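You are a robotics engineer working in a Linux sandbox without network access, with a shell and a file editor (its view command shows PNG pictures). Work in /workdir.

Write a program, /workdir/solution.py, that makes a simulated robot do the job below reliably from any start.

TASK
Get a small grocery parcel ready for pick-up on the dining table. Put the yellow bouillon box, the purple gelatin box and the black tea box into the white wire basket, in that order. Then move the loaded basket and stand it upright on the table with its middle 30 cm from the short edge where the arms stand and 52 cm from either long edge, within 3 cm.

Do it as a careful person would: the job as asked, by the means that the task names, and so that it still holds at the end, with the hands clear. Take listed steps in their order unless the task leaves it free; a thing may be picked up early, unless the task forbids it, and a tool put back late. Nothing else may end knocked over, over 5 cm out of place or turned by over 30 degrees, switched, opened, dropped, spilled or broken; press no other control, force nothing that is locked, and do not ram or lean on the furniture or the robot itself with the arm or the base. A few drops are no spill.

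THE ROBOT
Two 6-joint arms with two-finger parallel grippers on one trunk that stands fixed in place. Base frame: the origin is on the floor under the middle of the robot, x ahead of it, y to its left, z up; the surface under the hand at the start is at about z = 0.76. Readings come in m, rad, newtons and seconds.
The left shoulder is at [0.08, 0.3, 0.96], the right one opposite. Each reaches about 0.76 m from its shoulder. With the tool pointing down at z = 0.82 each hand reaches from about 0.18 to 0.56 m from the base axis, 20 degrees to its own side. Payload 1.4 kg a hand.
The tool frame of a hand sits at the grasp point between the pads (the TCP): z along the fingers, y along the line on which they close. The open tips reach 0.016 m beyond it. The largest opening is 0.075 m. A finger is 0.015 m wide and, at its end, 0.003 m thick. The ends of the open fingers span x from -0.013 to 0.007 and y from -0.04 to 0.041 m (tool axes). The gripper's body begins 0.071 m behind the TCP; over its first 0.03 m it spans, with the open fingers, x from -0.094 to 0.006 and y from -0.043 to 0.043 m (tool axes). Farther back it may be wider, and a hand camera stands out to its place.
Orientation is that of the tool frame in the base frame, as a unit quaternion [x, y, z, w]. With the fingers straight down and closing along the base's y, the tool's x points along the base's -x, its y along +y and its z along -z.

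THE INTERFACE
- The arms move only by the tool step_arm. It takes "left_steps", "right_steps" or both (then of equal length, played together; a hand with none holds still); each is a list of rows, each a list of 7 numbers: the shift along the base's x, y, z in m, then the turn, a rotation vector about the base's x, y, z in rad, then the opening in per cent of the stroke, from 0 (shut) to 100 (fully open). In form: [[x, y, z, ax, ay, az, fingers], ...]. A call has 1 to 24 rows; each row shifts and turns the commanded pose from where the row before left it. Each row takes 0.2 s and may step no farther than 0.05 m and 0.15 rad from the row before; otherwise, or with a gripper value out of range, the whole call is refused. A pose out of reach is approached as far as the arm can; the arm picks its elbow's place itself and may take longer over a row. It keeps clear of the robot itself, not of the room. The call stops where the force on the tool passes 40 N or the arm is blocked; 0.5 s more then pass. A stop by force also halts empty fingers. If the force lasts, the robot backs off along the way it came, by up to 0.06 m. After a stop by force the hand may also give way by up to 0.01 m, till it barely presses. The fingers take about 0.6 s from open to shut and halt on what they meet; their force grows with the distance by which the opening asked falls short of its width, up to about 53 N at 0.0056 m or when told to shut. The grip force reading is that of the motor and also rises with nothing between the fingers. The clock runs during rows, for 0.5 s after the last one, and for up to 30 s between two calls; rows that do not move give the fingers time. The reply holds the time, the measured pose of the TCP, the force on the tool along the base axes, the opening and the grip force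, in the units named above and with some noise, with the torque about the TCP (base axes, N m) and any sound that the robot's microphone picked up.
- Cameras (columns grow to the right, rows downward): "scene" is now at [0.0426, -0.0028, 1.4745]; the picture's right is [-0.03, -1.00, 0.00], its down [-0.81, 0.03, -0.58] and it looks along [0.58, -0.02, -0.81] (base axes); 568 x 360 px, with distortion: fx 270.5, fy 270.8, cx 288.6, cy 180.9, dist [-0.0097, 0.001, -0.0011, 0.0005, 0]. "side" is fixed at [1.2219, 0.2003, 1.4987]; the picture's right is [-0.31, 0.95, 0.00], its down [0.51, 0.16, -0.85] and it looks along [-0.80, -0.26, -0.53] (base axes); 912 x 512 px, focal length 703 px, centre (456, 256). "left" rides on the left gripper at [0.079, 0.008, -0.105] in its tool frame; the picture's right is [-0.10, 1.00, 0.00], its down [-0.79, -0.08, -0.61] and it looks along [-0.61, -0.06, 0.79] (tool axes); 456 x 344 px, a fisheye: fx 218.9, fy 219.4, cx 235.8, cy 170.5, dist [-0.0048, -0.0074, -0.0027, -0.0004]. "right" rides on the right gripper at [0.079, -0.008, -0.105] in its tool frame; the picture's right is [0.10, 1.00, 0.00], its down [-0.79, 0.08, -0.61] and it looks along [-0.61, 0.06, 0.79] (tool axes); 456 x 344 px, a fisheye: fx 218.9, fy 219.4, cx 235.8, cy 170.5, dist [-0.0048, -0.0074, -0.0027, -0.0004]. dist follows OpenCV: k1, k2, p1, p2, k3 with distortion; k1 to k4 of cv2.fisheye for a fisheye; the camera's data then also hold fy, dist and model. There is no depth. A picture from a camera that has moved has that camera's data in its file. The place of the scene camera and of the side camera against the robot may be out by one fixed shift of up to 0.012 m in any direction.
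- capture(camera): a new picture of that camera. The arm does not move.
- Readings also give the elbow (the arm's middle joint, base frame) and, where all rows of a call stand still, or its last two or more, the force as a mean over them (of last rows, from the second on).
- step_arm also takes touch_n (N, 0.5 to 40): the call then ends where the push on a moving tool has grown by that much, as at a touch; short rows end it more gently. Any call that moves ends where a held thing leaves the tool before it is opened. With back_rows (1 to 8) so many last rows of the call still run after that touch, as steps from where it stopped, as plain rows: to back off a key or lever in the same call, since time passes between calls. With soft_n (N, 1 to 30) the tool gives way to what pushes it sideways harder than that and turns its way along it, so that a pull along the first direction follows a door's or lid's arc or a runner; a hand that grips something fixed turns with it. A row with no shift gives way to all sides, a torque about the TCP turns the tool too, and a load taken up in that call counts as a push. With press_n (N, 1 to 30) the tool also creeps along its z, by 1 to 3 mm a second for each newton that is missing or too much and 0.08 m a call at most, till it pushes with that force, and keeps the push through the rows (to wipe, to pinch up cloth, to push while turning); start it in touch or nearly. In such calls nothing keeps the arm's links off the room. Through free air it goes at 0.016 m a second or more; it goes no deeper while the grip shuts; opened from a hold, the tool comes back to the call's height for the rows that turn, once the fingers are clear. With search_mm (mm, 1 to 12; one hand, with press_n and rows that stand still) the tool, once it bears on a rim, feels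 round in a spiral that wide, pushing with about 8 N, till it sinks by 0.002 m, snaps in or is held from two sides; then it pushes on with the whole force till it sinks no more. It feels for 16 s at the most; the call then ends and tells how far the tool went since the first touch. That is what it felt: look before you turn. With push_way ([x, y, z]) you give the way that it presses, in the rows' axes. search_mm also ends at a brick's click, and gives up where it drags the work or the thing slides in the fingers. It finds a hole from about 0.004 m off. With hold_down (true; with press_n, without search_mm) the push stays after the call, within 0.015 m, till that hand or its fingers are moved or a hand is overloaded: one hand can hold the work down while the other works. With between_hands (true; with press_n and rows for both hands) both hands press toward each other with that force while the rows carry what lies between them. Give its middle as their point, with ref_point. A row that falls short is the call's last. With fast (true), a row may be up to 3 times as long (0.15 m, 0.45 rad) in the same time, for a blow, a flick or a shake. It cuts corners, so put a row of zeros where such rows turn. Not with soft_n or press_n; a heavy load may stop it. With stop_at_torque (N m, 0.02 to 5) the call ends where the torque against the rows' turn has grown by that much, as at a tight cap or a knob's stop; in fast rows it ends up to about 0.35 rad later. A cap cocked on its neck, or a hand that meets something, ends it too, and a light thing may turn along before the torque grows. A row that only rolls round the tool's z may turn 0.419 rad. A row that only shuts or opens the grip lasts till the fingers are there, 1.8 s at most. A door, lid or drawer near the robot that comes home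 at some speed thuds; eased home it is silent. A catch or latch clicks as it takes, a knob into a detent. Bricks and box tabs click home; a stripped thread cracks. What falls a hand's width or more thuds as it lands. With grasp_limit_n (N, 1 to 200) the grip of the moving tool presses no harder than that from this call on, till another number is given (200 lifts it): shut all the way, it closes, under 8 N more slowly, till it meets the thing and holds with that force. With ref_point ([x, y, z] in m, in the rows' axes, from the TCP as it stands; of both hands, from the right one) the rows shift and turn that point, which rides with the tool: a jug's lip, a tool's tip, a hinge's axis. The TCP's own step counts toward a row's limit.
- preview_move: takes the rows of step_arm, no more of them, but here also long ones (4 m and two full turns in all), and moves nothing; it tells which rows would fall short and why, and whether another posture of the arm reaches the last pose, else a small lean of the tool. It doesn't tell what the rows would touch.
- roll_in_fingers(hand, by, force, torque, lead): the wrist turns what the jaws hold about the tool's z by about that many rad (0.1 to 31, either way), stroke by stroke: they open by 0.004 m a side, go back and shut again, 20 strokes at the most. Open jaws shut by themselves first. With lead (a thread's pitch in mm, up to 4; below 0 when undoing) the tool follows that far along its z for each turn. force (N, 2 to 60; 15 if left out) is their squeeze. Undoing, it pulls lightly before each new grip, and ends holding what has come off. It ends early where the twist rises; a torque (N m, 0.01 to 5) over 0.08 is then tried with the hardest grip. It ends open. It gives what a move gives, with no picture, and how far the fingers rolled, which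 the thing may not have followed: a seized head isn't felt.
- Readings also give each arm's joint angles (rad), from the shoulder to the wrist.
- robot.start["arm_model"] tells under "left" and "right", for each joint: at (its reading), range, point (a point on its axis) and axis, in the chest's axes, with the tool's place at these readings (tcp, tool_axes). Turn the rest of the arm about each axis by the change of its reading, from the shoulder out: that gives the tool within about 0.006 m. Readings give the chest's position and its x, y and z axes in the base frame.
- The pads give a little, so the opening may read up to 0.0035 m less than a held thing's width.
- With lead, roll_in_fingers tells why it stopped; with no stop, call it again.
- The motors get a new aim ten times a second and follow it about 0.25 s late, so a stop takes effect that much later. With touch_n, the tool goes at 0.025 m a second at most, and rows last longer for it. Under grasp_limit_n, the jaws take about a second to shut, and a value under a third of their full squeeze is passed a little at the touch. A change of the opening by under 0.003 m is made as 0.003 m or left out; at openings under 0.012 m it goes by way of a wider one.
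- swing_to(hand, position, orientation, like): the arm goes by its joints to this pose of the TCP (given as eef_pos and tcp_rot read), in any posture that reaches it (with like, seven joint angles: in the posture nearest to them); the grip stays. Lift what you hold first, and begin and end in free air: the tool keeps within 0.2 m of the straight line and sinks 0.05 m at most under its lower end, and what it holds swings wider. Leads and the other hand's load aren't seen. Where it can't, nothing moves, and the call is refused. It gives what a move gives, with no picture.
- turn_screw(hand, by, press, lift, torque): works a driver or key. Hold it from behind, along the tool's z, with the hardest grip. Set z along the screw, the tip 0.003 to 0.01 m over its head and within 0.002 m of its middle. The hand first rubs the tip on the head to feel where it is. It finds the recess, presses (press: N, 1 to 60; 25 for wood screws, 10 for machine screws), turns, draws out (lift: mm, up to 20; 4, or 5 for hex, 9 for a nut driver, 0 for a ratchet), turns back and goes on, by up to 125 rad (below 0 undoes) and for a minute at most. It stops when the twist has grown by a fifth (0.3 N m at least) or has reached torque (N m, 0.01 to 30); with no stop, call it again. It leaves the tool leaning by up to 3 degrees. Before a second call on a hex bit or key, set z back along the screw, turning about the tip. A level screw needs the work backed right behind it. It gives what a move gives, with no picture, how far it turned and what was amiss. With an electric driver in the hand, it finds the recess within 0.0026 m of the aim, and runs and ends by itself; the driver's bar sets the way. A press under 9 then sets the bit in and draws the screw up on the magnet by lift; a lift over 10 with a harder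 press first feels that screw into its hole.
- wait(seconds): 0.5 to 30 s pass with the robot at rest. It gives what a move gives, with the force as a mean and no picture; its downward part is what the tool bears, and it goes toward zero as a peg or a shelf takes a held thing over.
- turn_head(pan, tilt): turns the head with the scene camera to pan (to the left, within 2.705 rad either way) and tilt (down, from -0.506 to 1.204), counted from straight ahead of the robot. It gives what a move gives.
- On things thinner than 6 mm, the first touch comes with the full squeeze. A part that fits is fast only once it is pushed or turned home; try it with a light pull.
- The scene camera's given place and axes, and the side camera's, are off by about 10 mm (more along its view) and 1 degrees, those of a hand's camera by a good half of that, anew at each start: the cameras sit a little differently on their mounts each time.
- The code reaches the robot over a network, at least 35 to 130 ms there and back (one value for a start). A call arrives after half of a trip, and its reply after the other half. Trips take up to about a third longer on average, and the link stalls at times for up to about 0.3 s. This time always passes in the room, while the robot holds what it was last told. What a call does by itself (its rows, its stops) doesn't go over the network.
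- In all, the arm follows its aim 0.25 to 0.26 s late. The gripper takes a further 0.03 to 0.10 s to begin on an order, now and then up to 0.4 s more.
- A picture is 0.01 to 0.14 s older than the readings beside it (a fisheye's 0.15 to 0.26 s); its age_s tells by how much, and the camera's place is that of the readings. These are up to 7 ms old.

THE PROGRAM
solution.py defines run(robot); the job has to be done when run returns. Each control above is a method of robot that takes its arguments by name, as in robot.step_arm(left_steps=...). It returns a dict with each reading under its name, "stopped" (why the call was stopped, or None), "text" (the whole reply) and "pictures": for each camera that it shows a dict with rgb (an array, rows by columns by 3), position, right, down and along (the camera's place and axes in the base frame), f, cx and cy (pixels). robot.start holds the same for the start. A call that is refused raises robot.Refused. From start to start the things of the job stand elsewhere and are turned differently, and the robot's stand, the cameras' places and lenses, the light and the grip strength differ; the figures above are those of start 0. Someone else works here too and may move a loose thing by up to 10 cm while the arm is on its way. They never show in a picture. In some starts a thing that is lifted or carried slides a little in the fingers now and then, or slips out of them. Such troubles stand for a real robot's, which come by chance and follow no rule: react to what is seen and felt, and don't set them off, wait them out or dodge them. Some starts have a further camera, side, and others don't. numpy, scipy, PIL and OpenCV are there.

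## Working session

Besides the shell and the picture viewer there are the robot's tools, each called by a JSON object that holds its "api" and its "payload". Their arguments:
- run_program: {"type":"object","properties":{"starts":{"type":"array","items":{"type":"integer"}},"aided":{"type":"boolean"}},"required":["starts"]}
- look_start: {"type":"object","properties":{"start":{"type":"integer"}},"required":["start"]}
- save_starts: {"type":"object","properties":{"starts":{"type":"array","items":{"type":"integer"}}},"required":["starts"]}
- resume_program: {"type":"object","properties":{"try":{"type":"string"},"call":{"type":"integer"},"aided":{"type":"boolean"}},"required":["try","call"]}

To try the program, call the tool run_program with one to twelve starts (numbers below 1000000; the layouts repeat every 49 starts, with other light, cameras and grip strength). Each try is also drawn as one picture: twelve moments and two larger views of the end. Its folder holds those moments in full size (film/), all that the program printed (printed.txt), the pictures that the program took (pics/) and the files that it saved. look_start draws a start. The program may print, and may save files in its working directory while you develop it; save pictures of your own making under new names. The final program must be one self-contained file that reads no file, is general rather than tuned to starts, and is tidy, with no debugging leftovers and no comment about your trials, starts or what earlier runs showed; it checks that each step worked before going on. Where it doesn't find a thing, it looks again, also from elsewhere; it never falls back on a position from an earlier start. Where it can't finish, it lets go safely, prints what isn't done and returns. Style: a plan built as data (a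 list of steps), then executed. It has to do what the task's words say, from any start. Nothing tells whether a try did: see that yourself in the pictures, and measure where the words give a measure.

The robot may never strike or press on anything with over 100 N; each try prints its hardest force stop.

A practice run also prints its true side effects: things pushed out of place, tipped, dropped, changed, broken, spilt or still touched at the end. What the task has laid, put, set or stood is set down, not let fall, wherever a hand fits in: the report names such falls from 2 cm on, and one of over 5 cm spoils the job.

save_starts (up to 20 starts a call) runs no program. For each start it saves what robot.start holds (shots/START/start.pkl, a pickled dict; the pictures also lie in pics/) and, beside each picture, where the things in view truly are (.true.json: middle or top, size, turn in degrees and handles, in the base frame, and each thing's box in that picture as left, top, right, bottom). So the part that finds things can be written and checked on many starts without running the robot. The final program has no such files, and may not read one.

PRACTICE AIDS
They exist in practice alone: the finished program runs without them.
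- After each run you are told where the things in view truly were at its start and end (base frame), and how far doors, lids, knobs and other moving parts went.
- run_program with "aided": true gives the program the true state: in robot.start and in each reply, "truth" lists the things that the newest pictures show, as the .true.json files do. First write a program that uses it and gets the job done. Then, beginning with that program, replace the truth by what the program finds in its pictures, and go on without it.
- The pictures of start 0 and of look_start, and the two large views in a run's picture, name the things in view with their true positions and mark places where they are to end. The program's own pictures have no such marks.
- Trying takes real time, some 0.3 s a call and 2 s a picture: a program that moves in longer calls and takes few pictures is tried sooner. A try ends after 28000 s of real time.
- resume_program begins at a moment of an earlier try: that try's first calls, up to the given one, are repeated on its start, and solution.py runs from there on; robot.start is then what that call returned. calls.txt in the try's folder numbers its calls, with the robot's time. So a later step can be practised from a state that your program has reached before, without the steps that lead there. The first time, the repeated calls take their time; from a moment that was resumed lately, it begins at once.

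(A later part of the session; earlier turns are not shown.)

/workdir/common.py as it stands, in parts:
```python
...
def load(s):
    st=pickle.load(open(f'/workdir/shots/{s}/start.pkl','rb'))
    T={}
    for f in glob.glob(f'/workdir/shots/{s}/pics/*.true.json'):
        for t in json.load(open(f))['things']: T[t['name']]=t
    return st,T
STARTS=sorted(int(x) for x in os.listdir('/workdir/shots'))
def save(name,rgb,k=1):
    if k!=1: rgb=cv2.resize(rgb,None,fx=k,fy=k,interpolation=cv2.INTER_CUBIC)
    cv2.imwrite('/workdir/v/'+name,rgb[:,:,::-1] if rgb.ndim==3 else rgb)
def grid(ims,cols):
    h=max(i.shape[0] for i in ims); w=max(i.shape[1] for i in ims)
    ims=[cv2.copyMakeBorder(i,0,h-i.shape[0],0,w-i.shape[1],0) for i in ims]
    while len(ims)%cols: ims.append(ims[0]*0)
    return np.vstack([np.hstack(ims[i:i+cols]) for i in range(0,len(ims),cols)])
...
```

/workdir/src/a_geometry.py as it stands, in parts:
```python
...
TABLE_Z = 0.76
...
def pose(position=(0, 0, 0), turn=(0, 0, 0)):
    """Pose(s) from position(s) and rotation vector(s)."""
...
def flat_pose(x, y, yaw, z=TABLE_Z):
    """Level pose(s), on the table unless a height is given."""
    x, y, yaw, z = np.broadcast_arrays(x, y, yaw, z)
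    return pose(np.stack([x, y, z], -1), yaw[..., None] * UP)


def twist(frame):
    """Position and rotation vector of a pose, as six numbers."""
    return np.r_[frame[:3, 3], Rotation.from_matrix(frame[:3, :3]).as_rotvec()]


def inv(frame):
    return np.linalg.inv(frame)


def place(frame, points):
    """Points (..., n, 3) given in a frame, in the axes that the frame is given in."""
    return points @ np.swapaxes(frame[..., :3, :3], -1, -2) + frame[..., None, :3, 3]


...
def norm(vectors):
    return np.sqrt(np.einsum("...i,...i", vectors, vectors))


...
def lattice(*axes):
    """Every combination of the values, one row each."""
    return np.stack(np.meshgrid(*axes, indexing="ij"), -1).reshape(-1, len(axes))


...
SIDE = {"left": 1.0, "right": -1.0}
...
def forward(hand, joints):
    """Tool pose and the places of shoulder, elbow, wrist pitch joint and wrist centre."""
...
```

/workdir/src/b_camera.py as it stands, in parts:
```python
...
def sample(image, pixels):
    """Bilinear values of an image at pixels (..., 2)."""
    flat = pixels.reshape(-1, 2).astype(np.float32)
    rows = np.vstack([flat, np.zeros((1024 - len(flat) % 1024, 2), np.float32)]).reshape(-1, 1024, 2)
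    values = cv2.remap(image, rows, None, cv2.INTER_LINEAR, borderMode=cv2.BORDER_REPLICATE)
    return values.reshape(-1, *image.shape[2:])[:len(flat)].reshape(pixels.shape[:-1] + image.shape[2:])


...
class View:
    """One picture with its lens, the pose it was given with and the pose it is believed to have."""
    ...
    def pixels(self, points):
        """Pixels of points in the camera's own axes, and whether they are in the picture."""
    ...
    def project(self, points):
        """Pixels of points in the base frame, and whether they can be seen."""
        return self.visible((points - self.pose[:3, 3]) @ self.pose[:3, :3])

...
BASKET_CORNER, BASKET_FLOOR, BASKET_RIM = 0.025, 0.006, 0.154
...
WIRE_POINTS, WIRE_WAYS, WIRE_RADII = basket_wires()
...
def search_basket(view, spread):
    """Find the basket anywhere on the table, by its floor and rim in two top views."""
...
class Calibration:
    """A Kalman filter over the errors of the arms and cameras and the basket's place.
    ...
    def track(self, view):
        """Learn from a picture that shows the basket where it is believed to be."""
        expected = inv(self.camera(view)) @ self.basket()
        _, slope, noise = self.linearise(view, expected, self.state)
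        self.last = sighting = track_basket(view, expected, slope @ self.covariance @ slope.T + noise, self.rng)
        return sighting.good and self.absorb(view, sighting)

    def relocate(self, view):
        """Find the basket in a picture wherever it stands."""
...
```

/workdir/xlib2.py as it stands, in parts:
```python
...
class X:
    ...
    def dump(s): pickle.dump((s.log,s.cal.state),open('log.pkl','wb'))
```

View /workdir/v/a.png

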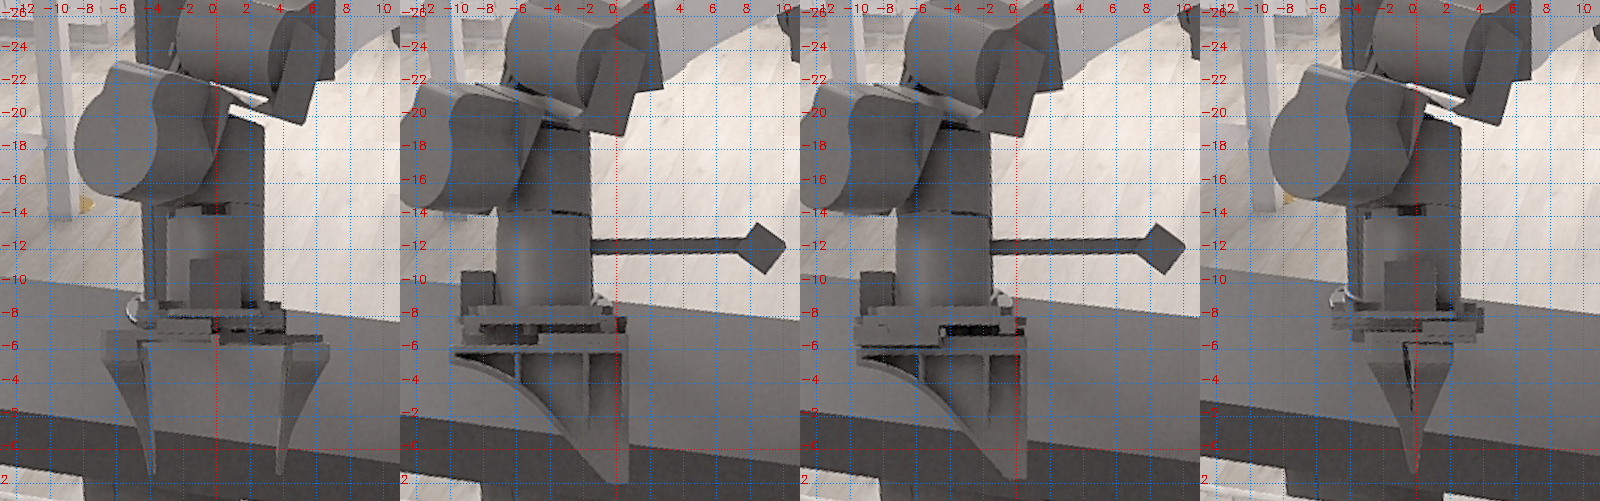

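View /workdir/v/b.png

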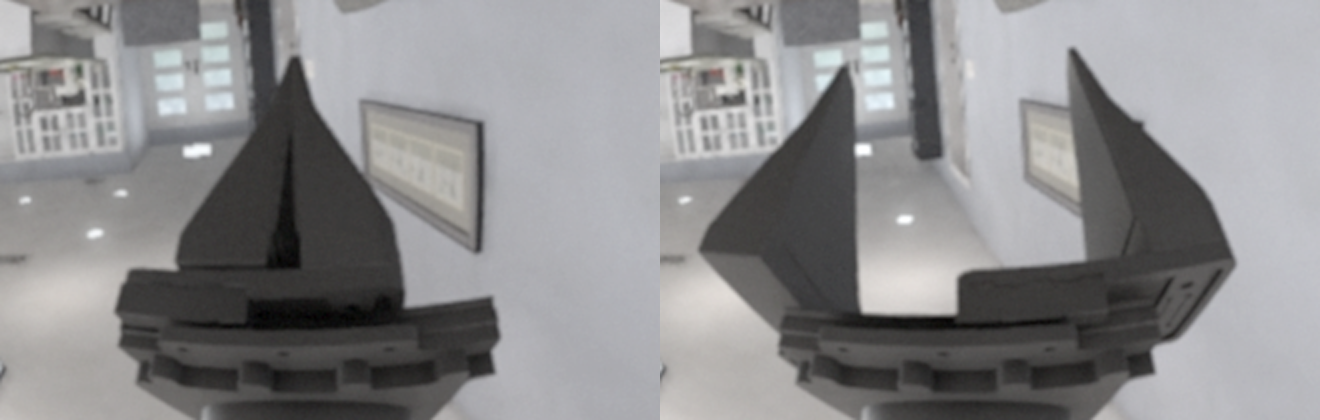

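```bash
cd /workdir; cat > t4.py <<'E'
from common import *; from core import *
D=[]
for run in ['007_start0','007_start7','007_start10','008_start31','008_start16','008_start25']:
    log=pickle.load(open(f'runs/{run}/log.pkl','rb')); log=log[0] if isinstance(log,tuple) else log; c=Calibration(); V={h:[] for h in SIDE}
    for name,k,r in log:
        if name!='capture': last=r; continue
        h=k['camera']
        if h=='side' or (h in SIDE and len(V[h])>=(16 if '007' in run else 8)): continue
        v=View(h,r['pictures'][h],np.delete(last[h+'_joint angles'],2) if h in SIDE else None)
        c.track(v) if h in SIDE else c.relocate(v)
        if h in SIDE: V[h].append(v)
    for h in SIDE:
        p=c.PARTS[h]; v=V[h][0]; M=np.mean([twist(inv(forward(h,u.joints)[0])@u.given) for u in V[h]],0)
        D.append((v,np.mean([u.gray for u in V[h]],0).astype(np.float32),pose(M[:3],M[3:]),c.state[p][9:].copy(),c.covariance[p,p][9:,9:].copy()))
pickle.dump(D,open('fing.pkl','wb'))
E
cat > t5.py <<'E'
from common import *; from core import *
D=pickle.load(open('fing.pkl','rb'))
ZI=np.array([.01,-.01,-.03]); ZO=np.array([.01,0,-.01,-.02,-.03,-.04])
def model(p):
    P=[];Wy=[];S=[]
    for s in (1,-1):
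        for Z,Y,X,sg in ((ZI,p[:3],lambda z:-.008+(z-.016)*.9,-1),(ZO,p[3:],lambda z:.006+0*z,1)):
            z=np.linspace(Z[0]-.001,Z[-1]+.001,14); f=lambda z:np.c_[X(z),s*(.0375+np.interp(-z,-Z,Y)),z]
            P.append(f(z)); Wy.append(f(z-.0005)); S+=[s*sg]*14
    return np.vstack(P),np.vstack(Wy),np.array(S)
p=np.array([0,.0005,.001,.004,.006,.008,.011,.015,.02]); X=np.array([d[3] for d in D]); N=len(p)
for reach in (7,7,5,4,3,3):
    P,Q,S=model(p); M=[]
    for (v,g,m,x0,C),x in zip(D,X):
        cam=inv(m@pose(x[:3],x[3:])); uv=v.pixels(place(cam,P))[0]; t=v.pixels(place(cam,Q))[0]-uv; t/=norm(t)[:,None]; n=t[:,::-1]*[1,-1]*S[:,None]
        o=np.arange(-reach,reach+.1,.25); at=uv[:,None]+n[:,None]*o[:,None]; d=sample(g,at+n[:,None])-sample(g,at-n[:,None]); i=d.argmax(1)
        M.append((uv+n*o[i,None],n,d.max(1)>12))
    def res(z):
        P=model(z[:N])[0]; o=[]
        for (v,g,m,x0,C),x,(uv,n,ok) in zip(D,z[N:].reshape(-1,6),M):
            o+=[((v.pixels(place(inv(m@pose(x[:3],x[3:])),P))[0]-uv)*n).sum(1)[ok]/.4,np.linalg.cholesky(np.linalg.inv(C)).T@(x-x0)]
        return np.concatenate(o)
    o=optimize.least_squares(res,np.r_[p,X.ravel()],loss='soft_l1',x_scale=.003,max_nfev=12); p=o.x[:N]; X=o.x[N:].reshape(-1,6); print(reach,np.median(abs(o.fun))*.4,len(o.fun),p*1000)
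for d,x in zip(D,X): print(((x-d[3])[:3]*1000).round(1),np.degrees((x-d[3])[3:]).round(2),'| final',(x[:3]*1000).round(1),np.degrees(x[3:]).round(2))
E
cat > t6.py <<'E'
from common import *; from core import *
NAMES=['bouillon box','box of gelatin','box of black tea']; k=.001
FACES={'top':([1,0,0],[0,-1,0],[0,0,1]),'front':([1,0,0],[0,0,-1],[0,-1,0]),'back':([-1,0,0],[0,0,-1],[0,1,0]),'endp':([0,1,0],[0,0,-1],[1,0,0]),'endm':([0,-1,0],[0,0,-1],[-1,0,0])}
acc={}; SV=[]
for s in STARTS:
    st,T=load(s)
    for cam in ('side','scene'):
        v=View(cam,st['pictures'][cam]); f=search_basket(v,np.diag([0.03, 0.03, 0.02, 0.03, 0.03, 0.1]) ** 2); b=T['freezer basket']
        if not f.good or f.share<.6: continue
        v.pose=flat_pose(*b['centre'][:2],np.radians(b['yaw']))@inv(f.pose); SV.append((s,cam,v.pose))
        px,ok=v.project(place(flat_pose(*b['centre'][:2],np.radians(b['yaw'])),WIRE_POINTS[WIRE_POINTS[:,2]==BASKET_RIM])); white=sample(v.rgb,px[ok]); white=white[white.sum(1)>np.percentile(white.sum(1),50)].mean(0)
        for n in NAMES:
            t=T[n]; B=flat_pose(*t['centre'][:2],np.radians(t['yaw']),TABLE_Z+t['size'][2]/2); sz=np.array(t['size'])
            for fn,(a,d,nn) in FACES.items():
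                a,d,nn=map(np.array,(a,d,nn)); w,h=abs(a)@sz,abs(d)@sz; G=lattice(np.arange(-h/2+k/2,h/2,k),np.arange(-w/2+k/2,w/2,k)); P=place(B,G[:,:1]*d+G[:,1:]*a+nn*sz/2)
                e=v.pose[:3,3]-P.mean(0); cs=B[:3,:3]@nn@e/norm(e); px,ok=v.project(P)
                if cs>.3 and ok.all(): acc.setdefault((n,fn),[]).append((cs*v.focal[0]/norm(e),(sample(v.rgb,px)/white*220).reshape(round(h/k),round(w/k),3)))
tex={}; ims=[]
for n in NAMES:
    for fn in FACES:
        L=sorted(acc[(n,fn)],key=lambda a:-a[0])[:11]; tex[n,fn]=np.median([l[1] for l in L],0); ims.append(cv2.resize(np.clip(tex[n,fn],0,255).astype(np.uint8),None,fx=2.5,fy=2.5))
pickle.dump((tex,SV),open('tex.pkl','wb')); save('a.png',grid(ims,5))
E
(timeout 500 python3 t4.py && timeout 200 python3 t5.py) & timeout 500 python3 t6.py; wait
```

```text
7 0.17757849355981525 736 [ 0.7785  1.7266  3.0481  3.8033  5.666   7.3418 11.0904 15.4723 19.6591]
7 0.15811275874682662 739 [ 0.6922  1.6861  3.0158  3.8542  5.7506  7.3769 11.3328 15.615  19.8291]
5 0.1844627297233118 735 [ 0.6843  1.7106  3.0087  3.8738  5.7402  7.4143 11.4352 15.6799 19.8986]
4 0.1818323593977866 734 [ 0.67    1.6971  2.9886  3.9034  5.7414  7.4646 11.445  15.7223 19.9237]
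3 0.20107717240757178 734 [ 0.6809  1.7033  3.0077  3.8584  5.7361  7.4295 11.4063 15.6446 19.8735]
3 0.19134162543338545 735 [ 0.6907  1.7065  2.9994  3.9079  5.7672  7.4592 11.4487 15.7034 19.8886]
[-1.5 -0.3  0.6] [-0.01  0.12 -0.09] | final [-5.8 -1.4 -9.1] [-0.47  0.26 -0.05]
[ 0.4 -1.3  1.6] [ 0.    0.02 -0.02] | final [ 2.7 -2.6  6.1] [-0.55 -0.04 -0.14]
[-1.  -1.8 -0.2] [ 0.02  0.34 -0.46] | final [-2.5 -5.4 12.9] [ 0.37  0.57 -0.32]
[ 0.2 -1.3  2.4] [ 0.03 -0.11  0.2 ] | final [ 4.5 -3.8 -1.6] [-0.25  0.11  0.2 ]
[ 0.1 -2.1  1.5] [ 0.02  0.12 -0.15] | final [-0.6 -9.1  1.9] [-0.07  0.69  0.08]
[-0.6 -0.7  0.4] [-0.01 -0.28  0.5 ] | final [ 3.2 -0.2 -1.1] [-0.81 -0.73  0.23]
[-1.2 -0.8  2.4] [ 0.01  0.28 -0.34] | final [-3.1 -1.6 -5.8] [-0.11  0.46 -0.27]
[ 1.2 -0.7  0.4] [ 0.   -0.38  0.47] | final [ 1.3 -4.7 -7.4] [-1.19  0.16  0.74]
[-0.6  0.2 -1. ] [-0.01  0.26 -0.28] | final [ 4.4 -2.7 -5.7] [-1.01  0.41 -0.29]
[-1.1 -0.1 -0.1] [-0.01  0.22 -0.34] | final [-1.5 -5.5  2. ] [-0.09  0.01 -0.44]
[-1.7 -0.1 -0.9] [ 0.    0.46 -0.59] | final [ -5.5  -4.9 -12.4] [-0.29  0.29 -0.53]
[ 1.4 -1.3  0.2] [ 0.03 -0.3   0.38] | final [-3.1  6.1  7.6] [-0.18 -0.04  0.65]
```

View /workdir/v/a.png

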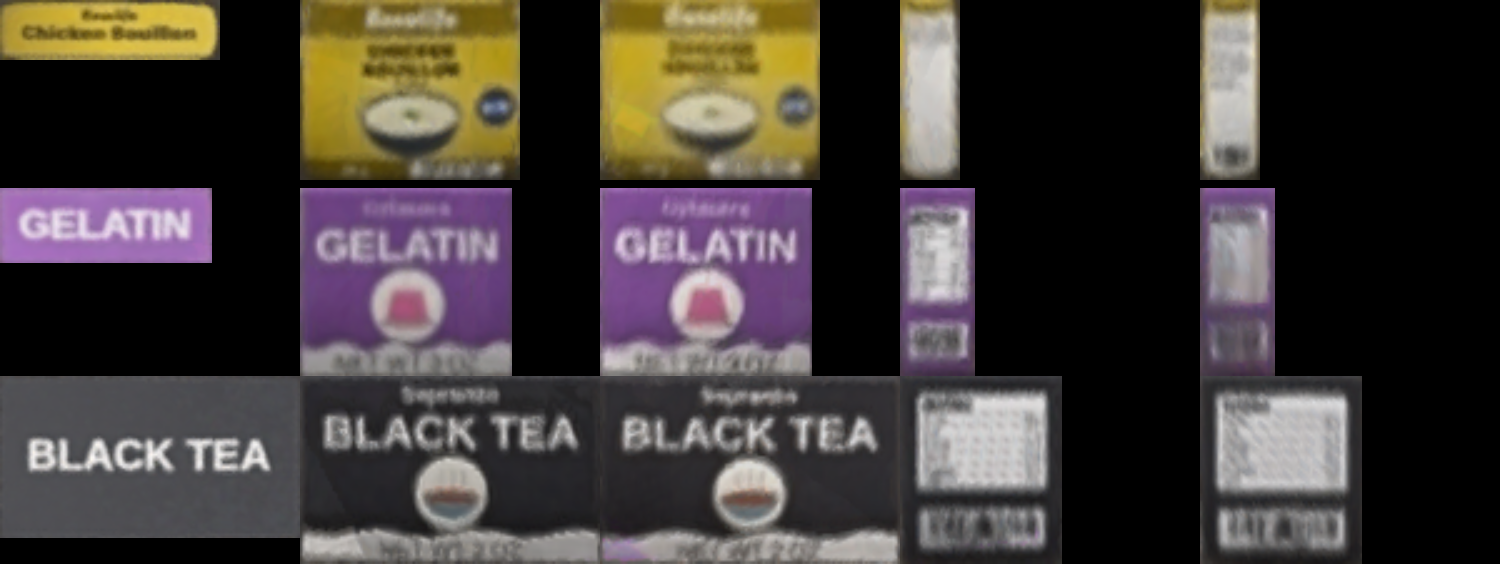

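```bash
cd /workdir; ls; ls runs; cat src/a_geometry.py
```

```text
bp.npy
common.py
core.py
dog.py
e1.py
e1_full.py
e2.py
fing.pkl
fitbasket.py
fitbasket2.py
fiterr.py
fiterr2.py
fithand.py
hand.pkl
kin.py
mock.py
mont.py
pics
runs
shots
solution.py
src
start0
summ.py
t1.py
t2.py
t3.py
t4.py
t5.py
t6.py
tex.pkl
v
vis.py
xlib.py
xlib2.py
004_start0
004_start10
004_start7
005_start0
006_start1
007_start0
007_start10
007_start7
008_start16
008_start25
008_start31
"""Pack three grocery boxes into a wire basket and stand the basket at its pick-up place.

The basket's wires serve as a calibration target for the arms and cameras. Everything after
that is planned in the calibrated frame, checked against fresh pictures and planned anew
when a thing is not where it was. Lengths are in m, angles in rad, poses are 4 x 4 matrices.
"""
import itertools
from dataclasses import dataclass

import cv2
import numpy as np
from scipy import optimize
from scipy.spatial.transform import Rotation

# ---------------------------------------------------------------------------- geometry

TABLE_Z = 0.76
TABLE_LENGTH, TABLE_WIDTH = 2.04, 1.04
UP = np.array([0.0, 0.0, 1.0])


def pose(position=(0, 0, 0), turn=(0, 0, 0)):
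    """Pose(s) from position(s) and rotation vector(s)."""
    position, turn = np.broadcast_arrays(np.asarray(position, float), np.asarray(turn, float))
    out = np.zeros(position.shape[:-1] + (4, 4))
    out[..., :3, :3] = Rotation.from_rotvec(np.array(turn).reshape(-1, 3)).as_matrix().reshape(
        turn.shape + (3,))
    out[..., :3, 3] = position
    out[..., 3, 3] = 1
    return out


def flat_pose(x, y, yaw, z=TABLE_Z):
    """Level pose(s), on the table unless a height is given."""
    x, y, yaw, z = np.broadcast_arrays(x, y, yaw, z)
    return pose(np.stack([x, y, z], -1), yaw[..., None] * UP)


def twist(frame):
    """Position and rotation vector of a pose, as six numbers."""
    return np.r_[frame[:3, 3], Rotation.from_matrix(frame[:3, :3]).as_rotvec()]


def inv(frame):
    return np.linalg.inv(frame)


def place(frame, points):
    """Points (..., n, 3) given in a frame, in the axes that the frame is given in."""
    return points @ np.swapaxes(frame[..., :3, :3], -1, -2) + frame[..., None, :3, 3]


def shifted(frame, by):
    out = np.array(frame)
    out[..., :3, 3] += by
    return out


def yaw_of(frame):
    return np.arctan2(frame[..., 1, 0], frame[..., 0, 0])


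def norm(vectors):
    return np.sqrt(np.einsum("...i,...i", vectors, vectors))


def wrap(angle, period=2 * np.pi):
    return (angle + period / 2) % period - period / 2


def lattice(*axes):
    """Every combination of the values, one row each."""
    return np.stack(np.meshgrid(*axes, indexing="ij"), -1).reshape(-1, len(axes))


def jacobian(function, x, step=1e-5):
    """Value and derivative of a vector function."""
    value = function(x)
    return value, np.stack([function(x + step * e) - value for e in np.eye(len(x))], -1) / step


# ---------------------------------------------------------------------------- arm kinematics

SIDE = {"left": 1.0, "right": -1.0}
ARM_BASE = {hand: np.array([0.06, 0.3 * side, 0.96]) for hand, side in SIDE.items()}
SHOULDER_OUT, UPPER_ARM, FOREARM, FOREARM_BEND, WRIST_LINK = 0.02, 0.264, 0.2522, 0.2402, 0.074
WRIST_TO_TCP = np.array([0.044, 0.0, 0.1662])
JOINT_LOW = np.array([-2.583, -1.536, 0.035, -1.536, 0.035, -2.059])
JOINT_HIGH = np.array([3.019, 2.059, 3.054, 1.536, 3.107, 2.059])
HOME_JOINTS = np.array([0.0, 0.46, 1.62, 1.06, np.pi / 2, 0.0])


def forward(hand, joints):
    """Tool pose and the places of shoulder, elbow, wrist pitch joint and wrist centre."""
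    side = SIDE[hand]
    base, upper, fore, pitch, yaw, roll = (joints[..., i, None] for i in range(6))
    out = np.cos(base) * [1, 0, 0] - side * np.sin(base) * [0, 1, 0]

    def link(angle):
        return np.sin(angle) * out + np.cos(angle) * UP

    pitch = upper + fore + pitch
    shoulder = ARM_BASE[hand] + SHOULDER_OUT * out
    elbow = shoulder + UPPER_ARM * link(upper)
    hinge = elbow + FOREARM * link(upper + fore - FOREARM_BEND)
    wrist = hinge + WRIST_LINK * link(pitch)
    z = link(pitch) * np.sin(yaw) - side * np.cross(UP, out) * np.cos(yaw)
    x = link(pitch + np.pi / 2)
    x = x * np.cos(roll) - side * np.cross(z, x) * np.sin(roll)
    tool = np.zeros(joints.shape[:-1] + (4, 4))
    tool[..., :3, :3] = np.stack([x, np.cross(z, x), z], -1)
    tool[..., :3, 3] = wrist + tool[..., :3, :3] @ WRIST_TO_TCP
    tool[..., 3, 3] = 1
    return tool, np.stack([shoulder, elbow, hinge, wrist], -2)


def inverse(hand, tool):
    """Joint angles for tool pose(s); NaN where the arm is too short."""
    side = SIDE[hand]
    x, z = tool[..., :3, 0], tool[..., :3, 2]
    wrist = tool[..., :3, 3] - tool[..., :3, :3] @ WRIST_TO_TCP - ARM_BASE[hand]
    base = np.arctan2(wrist[..., 1], wrist[..., 0])
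    out = np.stack([np.cos(base), np.sin(base), 0 * base], -1)
    pitch = np.arctan2((z * out).sum(-1), z[..., 2]) % (2 * np.pi)
    yaw = np.arccos(np.clip(-side * (z * np.cross(UP, out)).sum(-1), -1, 1))
    ahead = norm(wrist[..., :2]) - SHOULDER_OUT - WRIST_LINK * np.sin(pitch)
    height = wrist[..., 2] - WRIST_LINK * np.cos(pitch)
    cosine = (ahead ** 2 + height ** 2 - UPPER_ARM ** 2 - FOREARM ** 2) / (2 * UPPER_ARM * FOREARM)
    bend = np.arccos(np.where(np.abs(cosine) <= 1, cosine, np.nan))
    upper = np.arctan2(ahead, height) - np.arctan2(FOREARM * np.sin(bend),
                                                   UPPER_ARM + FOREARM * np.cos(bend))
    fore = bend + FOREARM_BEND
    x0 = out * np.cos(pitch)[..., None] - UP * np.sin(pitch)[..., None]
    roll = np.arctan2((x * np.cross(z, x0)).sum(-1), (x * x0).sum(-1))
    return np.stack([-side * base, upper, fore, pitch - upper - fore, yaw, -side * roll], -1)


def within_limits(joints, margin=0.04):
    """Whether the joints are off their stops and the elbow is short of straight."""
    inside = (joints > JOINT_LOW + margin) & (joints < JOINT_HIGH - margin)
    return inside.all(-1) & (joints[..., 2] > FOREARM_BEND + 6 * margin)


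def tool_pose(position, heading, tilt, roll=0.0):
    """Tool pointing down, swung up by tilt toward the heading and rolled about its own z."""
    heading, tilt, roll = (np.asarray(a, float)[..., None] for a in (heading, tilt, roll))
    return pose(position, heading * UP) @ pose(turn=(np.pi - tilt) * [0, 1, 0]) @ pose(turn=roll * UP)
```

```bash
cd /workdir; cat src/b_camera.py
```

```text
# ---------------------------------------------------------------------------- pictures


def sample(image, pixels):
    """Bilinear values of an image at pixels (..., 2)."""
    flat = pixels.reshape(-1, 2).astype(np.float32)
    rows = np.vstack([flat, np.zeros((1024 - len(flat) % 1024, 2), np.float32)]).reshape(-1, 1024, 2)
    values = cv2.remap(image, rows, None, cv2.INTER_LINEAR, borderMode=cv2.BORDER_REPLICATE)
    return values.reshape(-1, *image.shape[2:])[:len(flat)].reshape(pixels.shape[:-1] + image.shape[2:])


def blur(image, sigma):
    return cv2.GaussianBlur(image.astype(np.float32), (0, 0), sigma)


class View:
    """One picture with its lens, the pose it was given with and the pose it is believed to have."""

    def __init__(self, camera, picture, joints=None):
        self.camera, self.joints = camera, joints
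        self.rgb = np.asarray(picture["rgb"], np.float32)
        self.gray = self.rgb.mean(2)
        axes = np.array([picture["right"], picture["down"], picture["along"]], float).T
        self.given = pose(picture["position"], Rotation.from_matrix(axes).as_rotvec())
        self.pose = self.given
        self.focal = np.array([picture["f"], picture.get("fy", picture["f"])])
        self.centre = np.array([picture["cx"], picture["cy"]])
        self.fisheye = picture.get("model") == "fisheye"
        self.dist = np.array(picture.get("dist", np.zeros(5)), float)
        self.free = np.ones(self.gray.shape, np.float32)

    def pixels(self, points):
        """Pixels of points in the camera's own axes, and whether they are in the picture."""
        x, y, z = np.moveaxis(points, -1, 0)
        k = self.dist
        if self.fisheye:
            radius = np.hypot(x, y) + 1e-9
            angle = np.arctan2(radius, z)
            scale = angle * np.polyval(np.r_[k[3::-1], 1], angle ** 2) / radius
            u, v, inside = x * scale, y * scale, angle < 1.0
        else:
            x, y = x / np.maximum(z, 0.01), y / np.maximum(z, 0.01)
            r2 = x * x + y * y
            scale = np.polyval([k[4], k[1], k[0], 1], r2)
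            u = x * scale + 2 * k[2] * x * y + k[3] * (r2 + 2 * x * x)
            v = y * scale + 2 * k[3] * x * y + k[2] * (r2 + 2 * y * y)
            inside = (z > 0.05) & (r2 < 2.5)
        pixels = np.stack([u, v], -1) * self.focal + self.centre
        return pixels, inside & ((pixels > 1) & (pixels < np.array(self.gray.shape[::-1]) - 2)).all(-1)

    def visible(self, points):
        """As pixels(), but a point that the robot hides counts as out of the picture."""
        pixels, inside = self.pixels(points)
        return pixels, inside & (sample(self.free, pixels) > 0.5)

    def project(self, points):
        """Pixels of points in the base frame, and whether they can be seen."""
        return self.visible((points - self.pose[:3, 3]) @ self.pose[:3, :3])

    def hide(self, corners):
        """Mark the convex body with these corners (base frame) as blocking the view."""
        corners = place(inv(self.pose), corners)
        points = ((corners[:, None] + corners) / 2).reshape(-1, 3)
        points = points[points[:, 2] > (0.15 if self.fisheye else 0.45) * norm(points)]
        if len(points) > 2:
            hull = cv2.convexHull(np.round(self.pixels(points)[0]).astype(np.int32))
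            cv2.fillConvexPoly(self.free, hull, 0.0)


MAP_STEP = 0.005
MAP_X, MAP_Y = np.arange(0.1, 1.15, MAP_STEP), np.arange(-0.85, 0.85, MAP_STEP)


def top_view(view, image, height):
    """An image of the view laid out on a level plane (rows x, columns y); zero where unseen."""
    pixels, seen = view.project(lattice(MAP_X, MAP_Y, [height]))
    return (sample(image, pixels) * seen).astype(np.float32).reshape(len(MAP_X), len(MAP_Y))


def peaks(score, count, spacing):
    """Indices of the highest values of a top view that lie some way apart."""
    size = 2 * int(spacing / MAP_STEP) + 1
    tops = np.argwhere((score >= cv2.dilate(score, np.ones((size, size), np.uint8))) & (score > 0))
    return tops[np.argsort(-score[tuple(tops.T)])[:count]]


# ---------------------------------------------------------------------------- the basket in a picture

# Basket frame: origin under its middle, y along its length.
BASKET_HALF = np.array([0.1, 0.18])
BASKET_CORNER, BASKET_FLOOR, BASKET_RIM = 0.025, 0.006, 0.154
HANDLE_OUT, HANDLE_HALF, HANDLE_Z = 0.192, 0.05, 0.166
CROSS_WIRES, LONG_WIRES = np.linspace(-0.14, 0.1, 5), np.linspace(-0.07, 0.065, 4)


def basket_wires():
    """Points along the basket's wires, with the wire's direction and radius at each."""
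    (a, b), wires = BASKET_HALF, []
    for s in (1, -1):
        for z in (0.004, BASKET_RIM):
            wires += [((s * a, -0.15, z), (s * a, 0.15, z), 0.003),
                      ((-0.07, s * b, z), (0.07, s * b, z), 0.003)]
        wires += [((-0.04, s * HANDLE_OUT, HANDLE_Z), (0.04, s * HANDLE_OUT, HANDLE_Z), 0.004)]
        wires += [((s * a, y, 0.02), (s * a, y, 0.145), 0.002) for y in CROSS_WIRES]
        wires += [((x, s * b, 0.02), (x, s * b, 0.145), 0.002) for x in LONG_WIRES]
    wires += [((-0.085, y, 0.001), (0.085, y, 0.001), 0.002) for y in CROSS_WIRES]
    wires += [((x, -0.165, 0.004), (x, 0.165, 0.004), 0.002) for x in LONG_WIRES]
    rows = []
    for start, end, radius in wires:
        run = np.subtract(end, start)
        count = round(norm(run) / 0.018)
        rows += [np.r_[start + run * (i + 0.5) / count, run / norm(run), radius] for i in range(count)]
    rows = np.array(rows)
    return rows[:, :3], rows[:, 3:6], rows[:, 6]


WIRE_POINTS, WIRE_WAYS, WIRE_RADII = basket_wires()


@dataclass
class Sighting:
    """The basket's pose in a camera's axes, with the information that the picture holds on it."""
    pose: np.ndarray
    information: np.ndarray
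    matched: int
    share: float

    @property
    def good(self):
        return self.matched >= 70 and self.share >= 0.45


def line_image(view):
    """High on thin white lines."""
    whiteness = blur(view.rgb.min(2), 0.7)
    size = 11 if view.fisheye else 7
    return np.clip(cv2.morphologyEx(whiteness, cv2.MORPH_TOPHAT, np.ones((size, size), np.uint8)) - 8, 0, 50)


def match_wires(view, basket, reach):
    """For each wire point, the middle of the nearest bright line across it."""
    points = place(basket, WIRE_POINTS)
    pixels, seen = view.visible(points)
    along = view.pixels(place(basket, WIRE_POINTS + 1e-3 * WIRE_WAYS))[0] - pixels
    along /= norm(along)[:, None] + 1e-9
    across = along[:, ::-1] * [-1, 1]
    half = np.maximum(WIRE_RADII * view.focal[0] / norm(points), 0.7)[:, None]
    steps = np.arange(-reach, reach + 0.1, 0.5)

    def profile(offset):
        at = pixels[:, None] + across[:, None] * (steps + offset)[..., None]
        return sum(sample(view.gray, at + along[:, None] * k) for k in (-1.5, 0, 1.5)) / 3

    middle = sum(profile(k * half) for k in (-0.55, 0, 0.55)) / 3
    left, right = profile(half + 1.5), profile(-half - 1.5)
    ridge, contrast = middle - (left + right) / 2, middle - np.maximum(left, right)
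    best = np.argmax(np.minimum(ridge, 2 * contrast) * (1 - 0.3 * (steps / reach) ** 2), 1)
    rows, best = np.arange(len(points)), np.clip(best, 1, len(steps) - 2)
    before, top, after = (ridge[rows, best + k] for k in (-1, 0, 1))
    offset = steps[best] + 0.5 * np.clip(
        (before - after) / (2 * np.minimum(before - 2 * top + after, -1e-3)), -1, 1)
    found = seen & (contrast[rows, best] > 10) & (np.abs(offset) < reach - 0.4)
    return pixels + across * offset[:, None], across, found, seen


def fit_basket(view, guess, spread):
    """Pull the wire model onto the picture from a guess (camera axes) with this covariance."""
    basket, stiffness = guess, np.linalg.inv(spread)
    for reach in (6, 6, 5, 4, 3, 3, 2, 2):
        target, across, found, seen = match_wires(view, basket, reach)
        if found.sum() < 20:
            return Sighting(guess, np.eye(6), 0, 0.0)

        def misses(x):
            pixels = view.pixels(place(basket @ pose(x[:3], x[3:]), WIRE_POINTS[found]))[0]
            return ((pixels - target[found]) * across[found]).sum(1)

        for _ in range(2):
            error, slope = jacobian(misses, np.zeros(6))
            weighted = slope.T / (1 + (4 * error / reach) ** 2) / 0.6 ** 2
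            step = -np.linalg.solve(weighted @ slope + stiffness,
                                    weighted @ error + stiffness @ twist(inv(guess) @ basket))
            basket = basket @ pose(step[:3], step[3:])
    matched = int((np.abs(error) < 0.7).sum())
    return Sighting(basket, weighted @ slope, matched, matched / max(seen.sum(), 1))


def best_sighting(view, guesses, spread):
    fits = [fit_basket(view, guess, spread) for guess in guesses]
    return max(fits, key=lambda fit: fit.matched * fit.share, default=Sighting(np.eye(4), np.eye(6), 0, 0.0))


def track_basket(view, expected, spread, rng):
    """Find the basket about an expected pose (camera axes) that is uncertain by this covariance."""
    fit = fit_basket(view, expected, 4 * spread)
    if fit.good and fit.share > 0.65:
        return fit
    draws = rng.multivariate_normal(np.zeros(6), 2 * spread, 6000)
    guesses = expected @ pose(draws[:, :3], draws[:, 3:])
    lines = line_image(view)
    pixels, seen = view.visible(place(guesses, WIRE_POINTS[::3]))
    score = (sample(blur(lines, 2) - blur(lines, 7), pixels) * seen).sum(1)
    return best_sighting(view, [expected, *guesses[np.argsort(-score)[:12]]], 4 * spread)


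def search_basket(view, spread):
    """Find the basket anywhere on the table, by its floor and rim in two top views."""
    lines, size = line_image(view), 45
    planes = []
    for height in (0.004, BASKET_RIM):
        top = top_view(view, lines, TABLE_Z + height)
        planes.append((blur(top, 1) - blur(top, 4), WIRE_POINTS[np.abs(WIRE_POINTS[:, 2] - height) < 0.004]))
    yaws, scores = np.radians(np.arange(-180, 180, 4)), []
    for yaw in yaws:
        scores.append(0)
        for top, points in planes:
            cells = np.round(place(flat_pose(0, 0, yaw), points)[:, :2] / MAP_STEP).astype(int) + size
            pattern = np.zeros((2 * size + 1, 2 * size + 1), np.float32)
            pattern[tuple(cells.T)] = len(points) ** -0.5
            scores[-1] = scores[-1] + cv2.filter2D(top, -1, pattern, borderType=cv2.BORDER_CONSTANT)
    scores = np.array(scores)
    guesses = [inv(view.pose) @ flat_pose(MAP_X[i], MAP_Y[j], yaws[scores[:, i, j].argmax()] + flip)
               for i, j in peaks(scores.max(0), 5, 0.015) for flip in (0, np.pi)]
    return best_sighting(view, guesses, spread)


# ---------------------------------------------------------------------------- calibration


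class Calibration:
    """A Kalman filter over the errors of the arms and cameras and the basket's place.

    Per arm: six joint offsets, a shift of the whole arm and the pose error of its camera.
    """
    PARTS = {"left": slice(0, 15), "right": slice(15, 30), "scene": slice(30, 36), "basket": slice(36, 39)}
    ARM_SIGMA = np.r_[np.radians([0.7, 0.6, 0.7, 3.5, 3.5, 3.5]), [0.005] * 3,
                      0.004, 0.004, 0.01, np.radians([0.6, 0.6, 0.4])]
    SCENE_SIGMA = np.r_[0.009, 0.009, 0.016, np.radians([1.0, 1.0, 0.7])]
    PICTURE_SIGMA = np.r_[[0.0008] * 3, np.radians([0.18] * 3)]

    def __init__(self):
        self.state = np.zeros(39)
        self.covariance = np.diag(np.r_[self.ARM_SIGMA, self.ARM_SIGMA, self.SCENE_SIGMA, 1, 1, 1] ** 2)
        self.rng = np.random.default_rng(0)

    def arm_errors(self, hand, state=None):
        """Joint offsets, and the shift that goes with them."""
        errors = (self.state if state is None else state)[self.PARTS[hand]]
        at_home = forward(hand, np.array([HOME_JOINTS, HOME_JOINTS + errors[:6]]))[0][:, :3, 3]
        return errors[:6], errors[6:9] + at_home[0] - at_home[1]

    def tool(self, hand, joints, state=None):
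        """The true tool pose at these joint readings."""
        offsets, shift = self.arm_errors(hand, state)
        return shifted(forward(hand, joints + offsets)[0], shift)

    def joints(self, hand, tool):
        """The joint readings at which the tool truly has this pose."""
        offsets, shift = self.arm_errors(hand)
        return inverse(hand, shifted(tool, -shift)) - offsets

    def camera(self, view, state=None):
        """The true pose of the camera that took a picture."""
        error = (self.state if state is None else state)[self.PARTS[view.camera]][-6:]
        mounted = view.given @ pose(error[:3], error[3:])
        if view.camera not in SIDE:
            return mounted
        return self.tool(view.camera, view.joints, state) @ inv(forward(view.camera, view.joints)[0]) @ mounted

    def basket(self, state=None):
        return flat_pose(*(self.state if state is None else state)[self.PARTS["basket"]])

    def loosen_basket(self, shift, turn):
        """Allow for the basket having moved by about this much."""
        self.covariance[self.PARTS["basket"], self.PARTS["basket"]] += np.diag([shift, shift, turn]) ** 2

    def linearise(self, view, sighted, state):
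        """Miss of the expected basket from a sighted one, its derivative, and the picture's own noise."""
        miss, slope = jacobian(lambda x: twist(inv(sighted) @ inv(self.camera(view, x)) @ self.basket(x)), state)
        wobble = jacobian(lambda x: twist(inv(sighted) @ pose(x[:3], x[3:]) @ sighted), np.zeros(6))[1]
        wobble = wobble * self.PICTURE_SIGMA * (1 if view.camera in SIDE else 0.3)
        return miss, slope, wobble @ wobble.T

    def absorb(self, view, sighting):
        """Update the filter with a sighting, unless it contradicts what is known."""
        state = self.state
        for _ in range(3):
            miss, slope, noise = self.linearise(view, sighting.pose, state)
            miss = miss + slope @ (self.state - state)
            total = slope @ self.covariance @ slope.T + noise + np.linalg.inv(sighting.information + np.eye(6))
            gain = self.covariance @ slope.T @ np.linalg.inv(total)
            state = self.state - gain @ miss
        self.surprise = miss @ np.linalg.solve(total, miss)
        if self.surprise > 45:
            return False
        self.state = state
        self.covariance = self.covariance - gain @ total @ gain.T
        return True

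    def track(self, view):
        """Learn from a picture that shows the basket where it is believed to be."""
        expected = inv(self.camera(view)) @ self.basket()
        _, slope, noise = self.linearise(view, expected, self.state)
        self.last = sighting = track_basket(view, expected, slope @ self.covariance @ slope.T + noise, self.rng)
        return sighting.good and self.absorb(view, sighting)

    def relocate(self, view):
        """Find the basket in a picture wherever it stands."""
        self.last = sighting = search_basket(view, np.diag([0.03, 0.03, 0.02, 0.03, 0.03, 0.1]) ** 2)
        if not sighting.good:
            return False
        before = self.state.copy(), self.covariance.copy()
        found = self.camera(view) @ sighting.pose
        self.state[self.PARTS["basket"]] = found[0, 3], found[1, 3], yaw_of(found)
        self.loosen_basket(0.2, 1.0)
        if self.absorb(view, sighting):
            return True
        self.state, self.covariance = before
        return False
```

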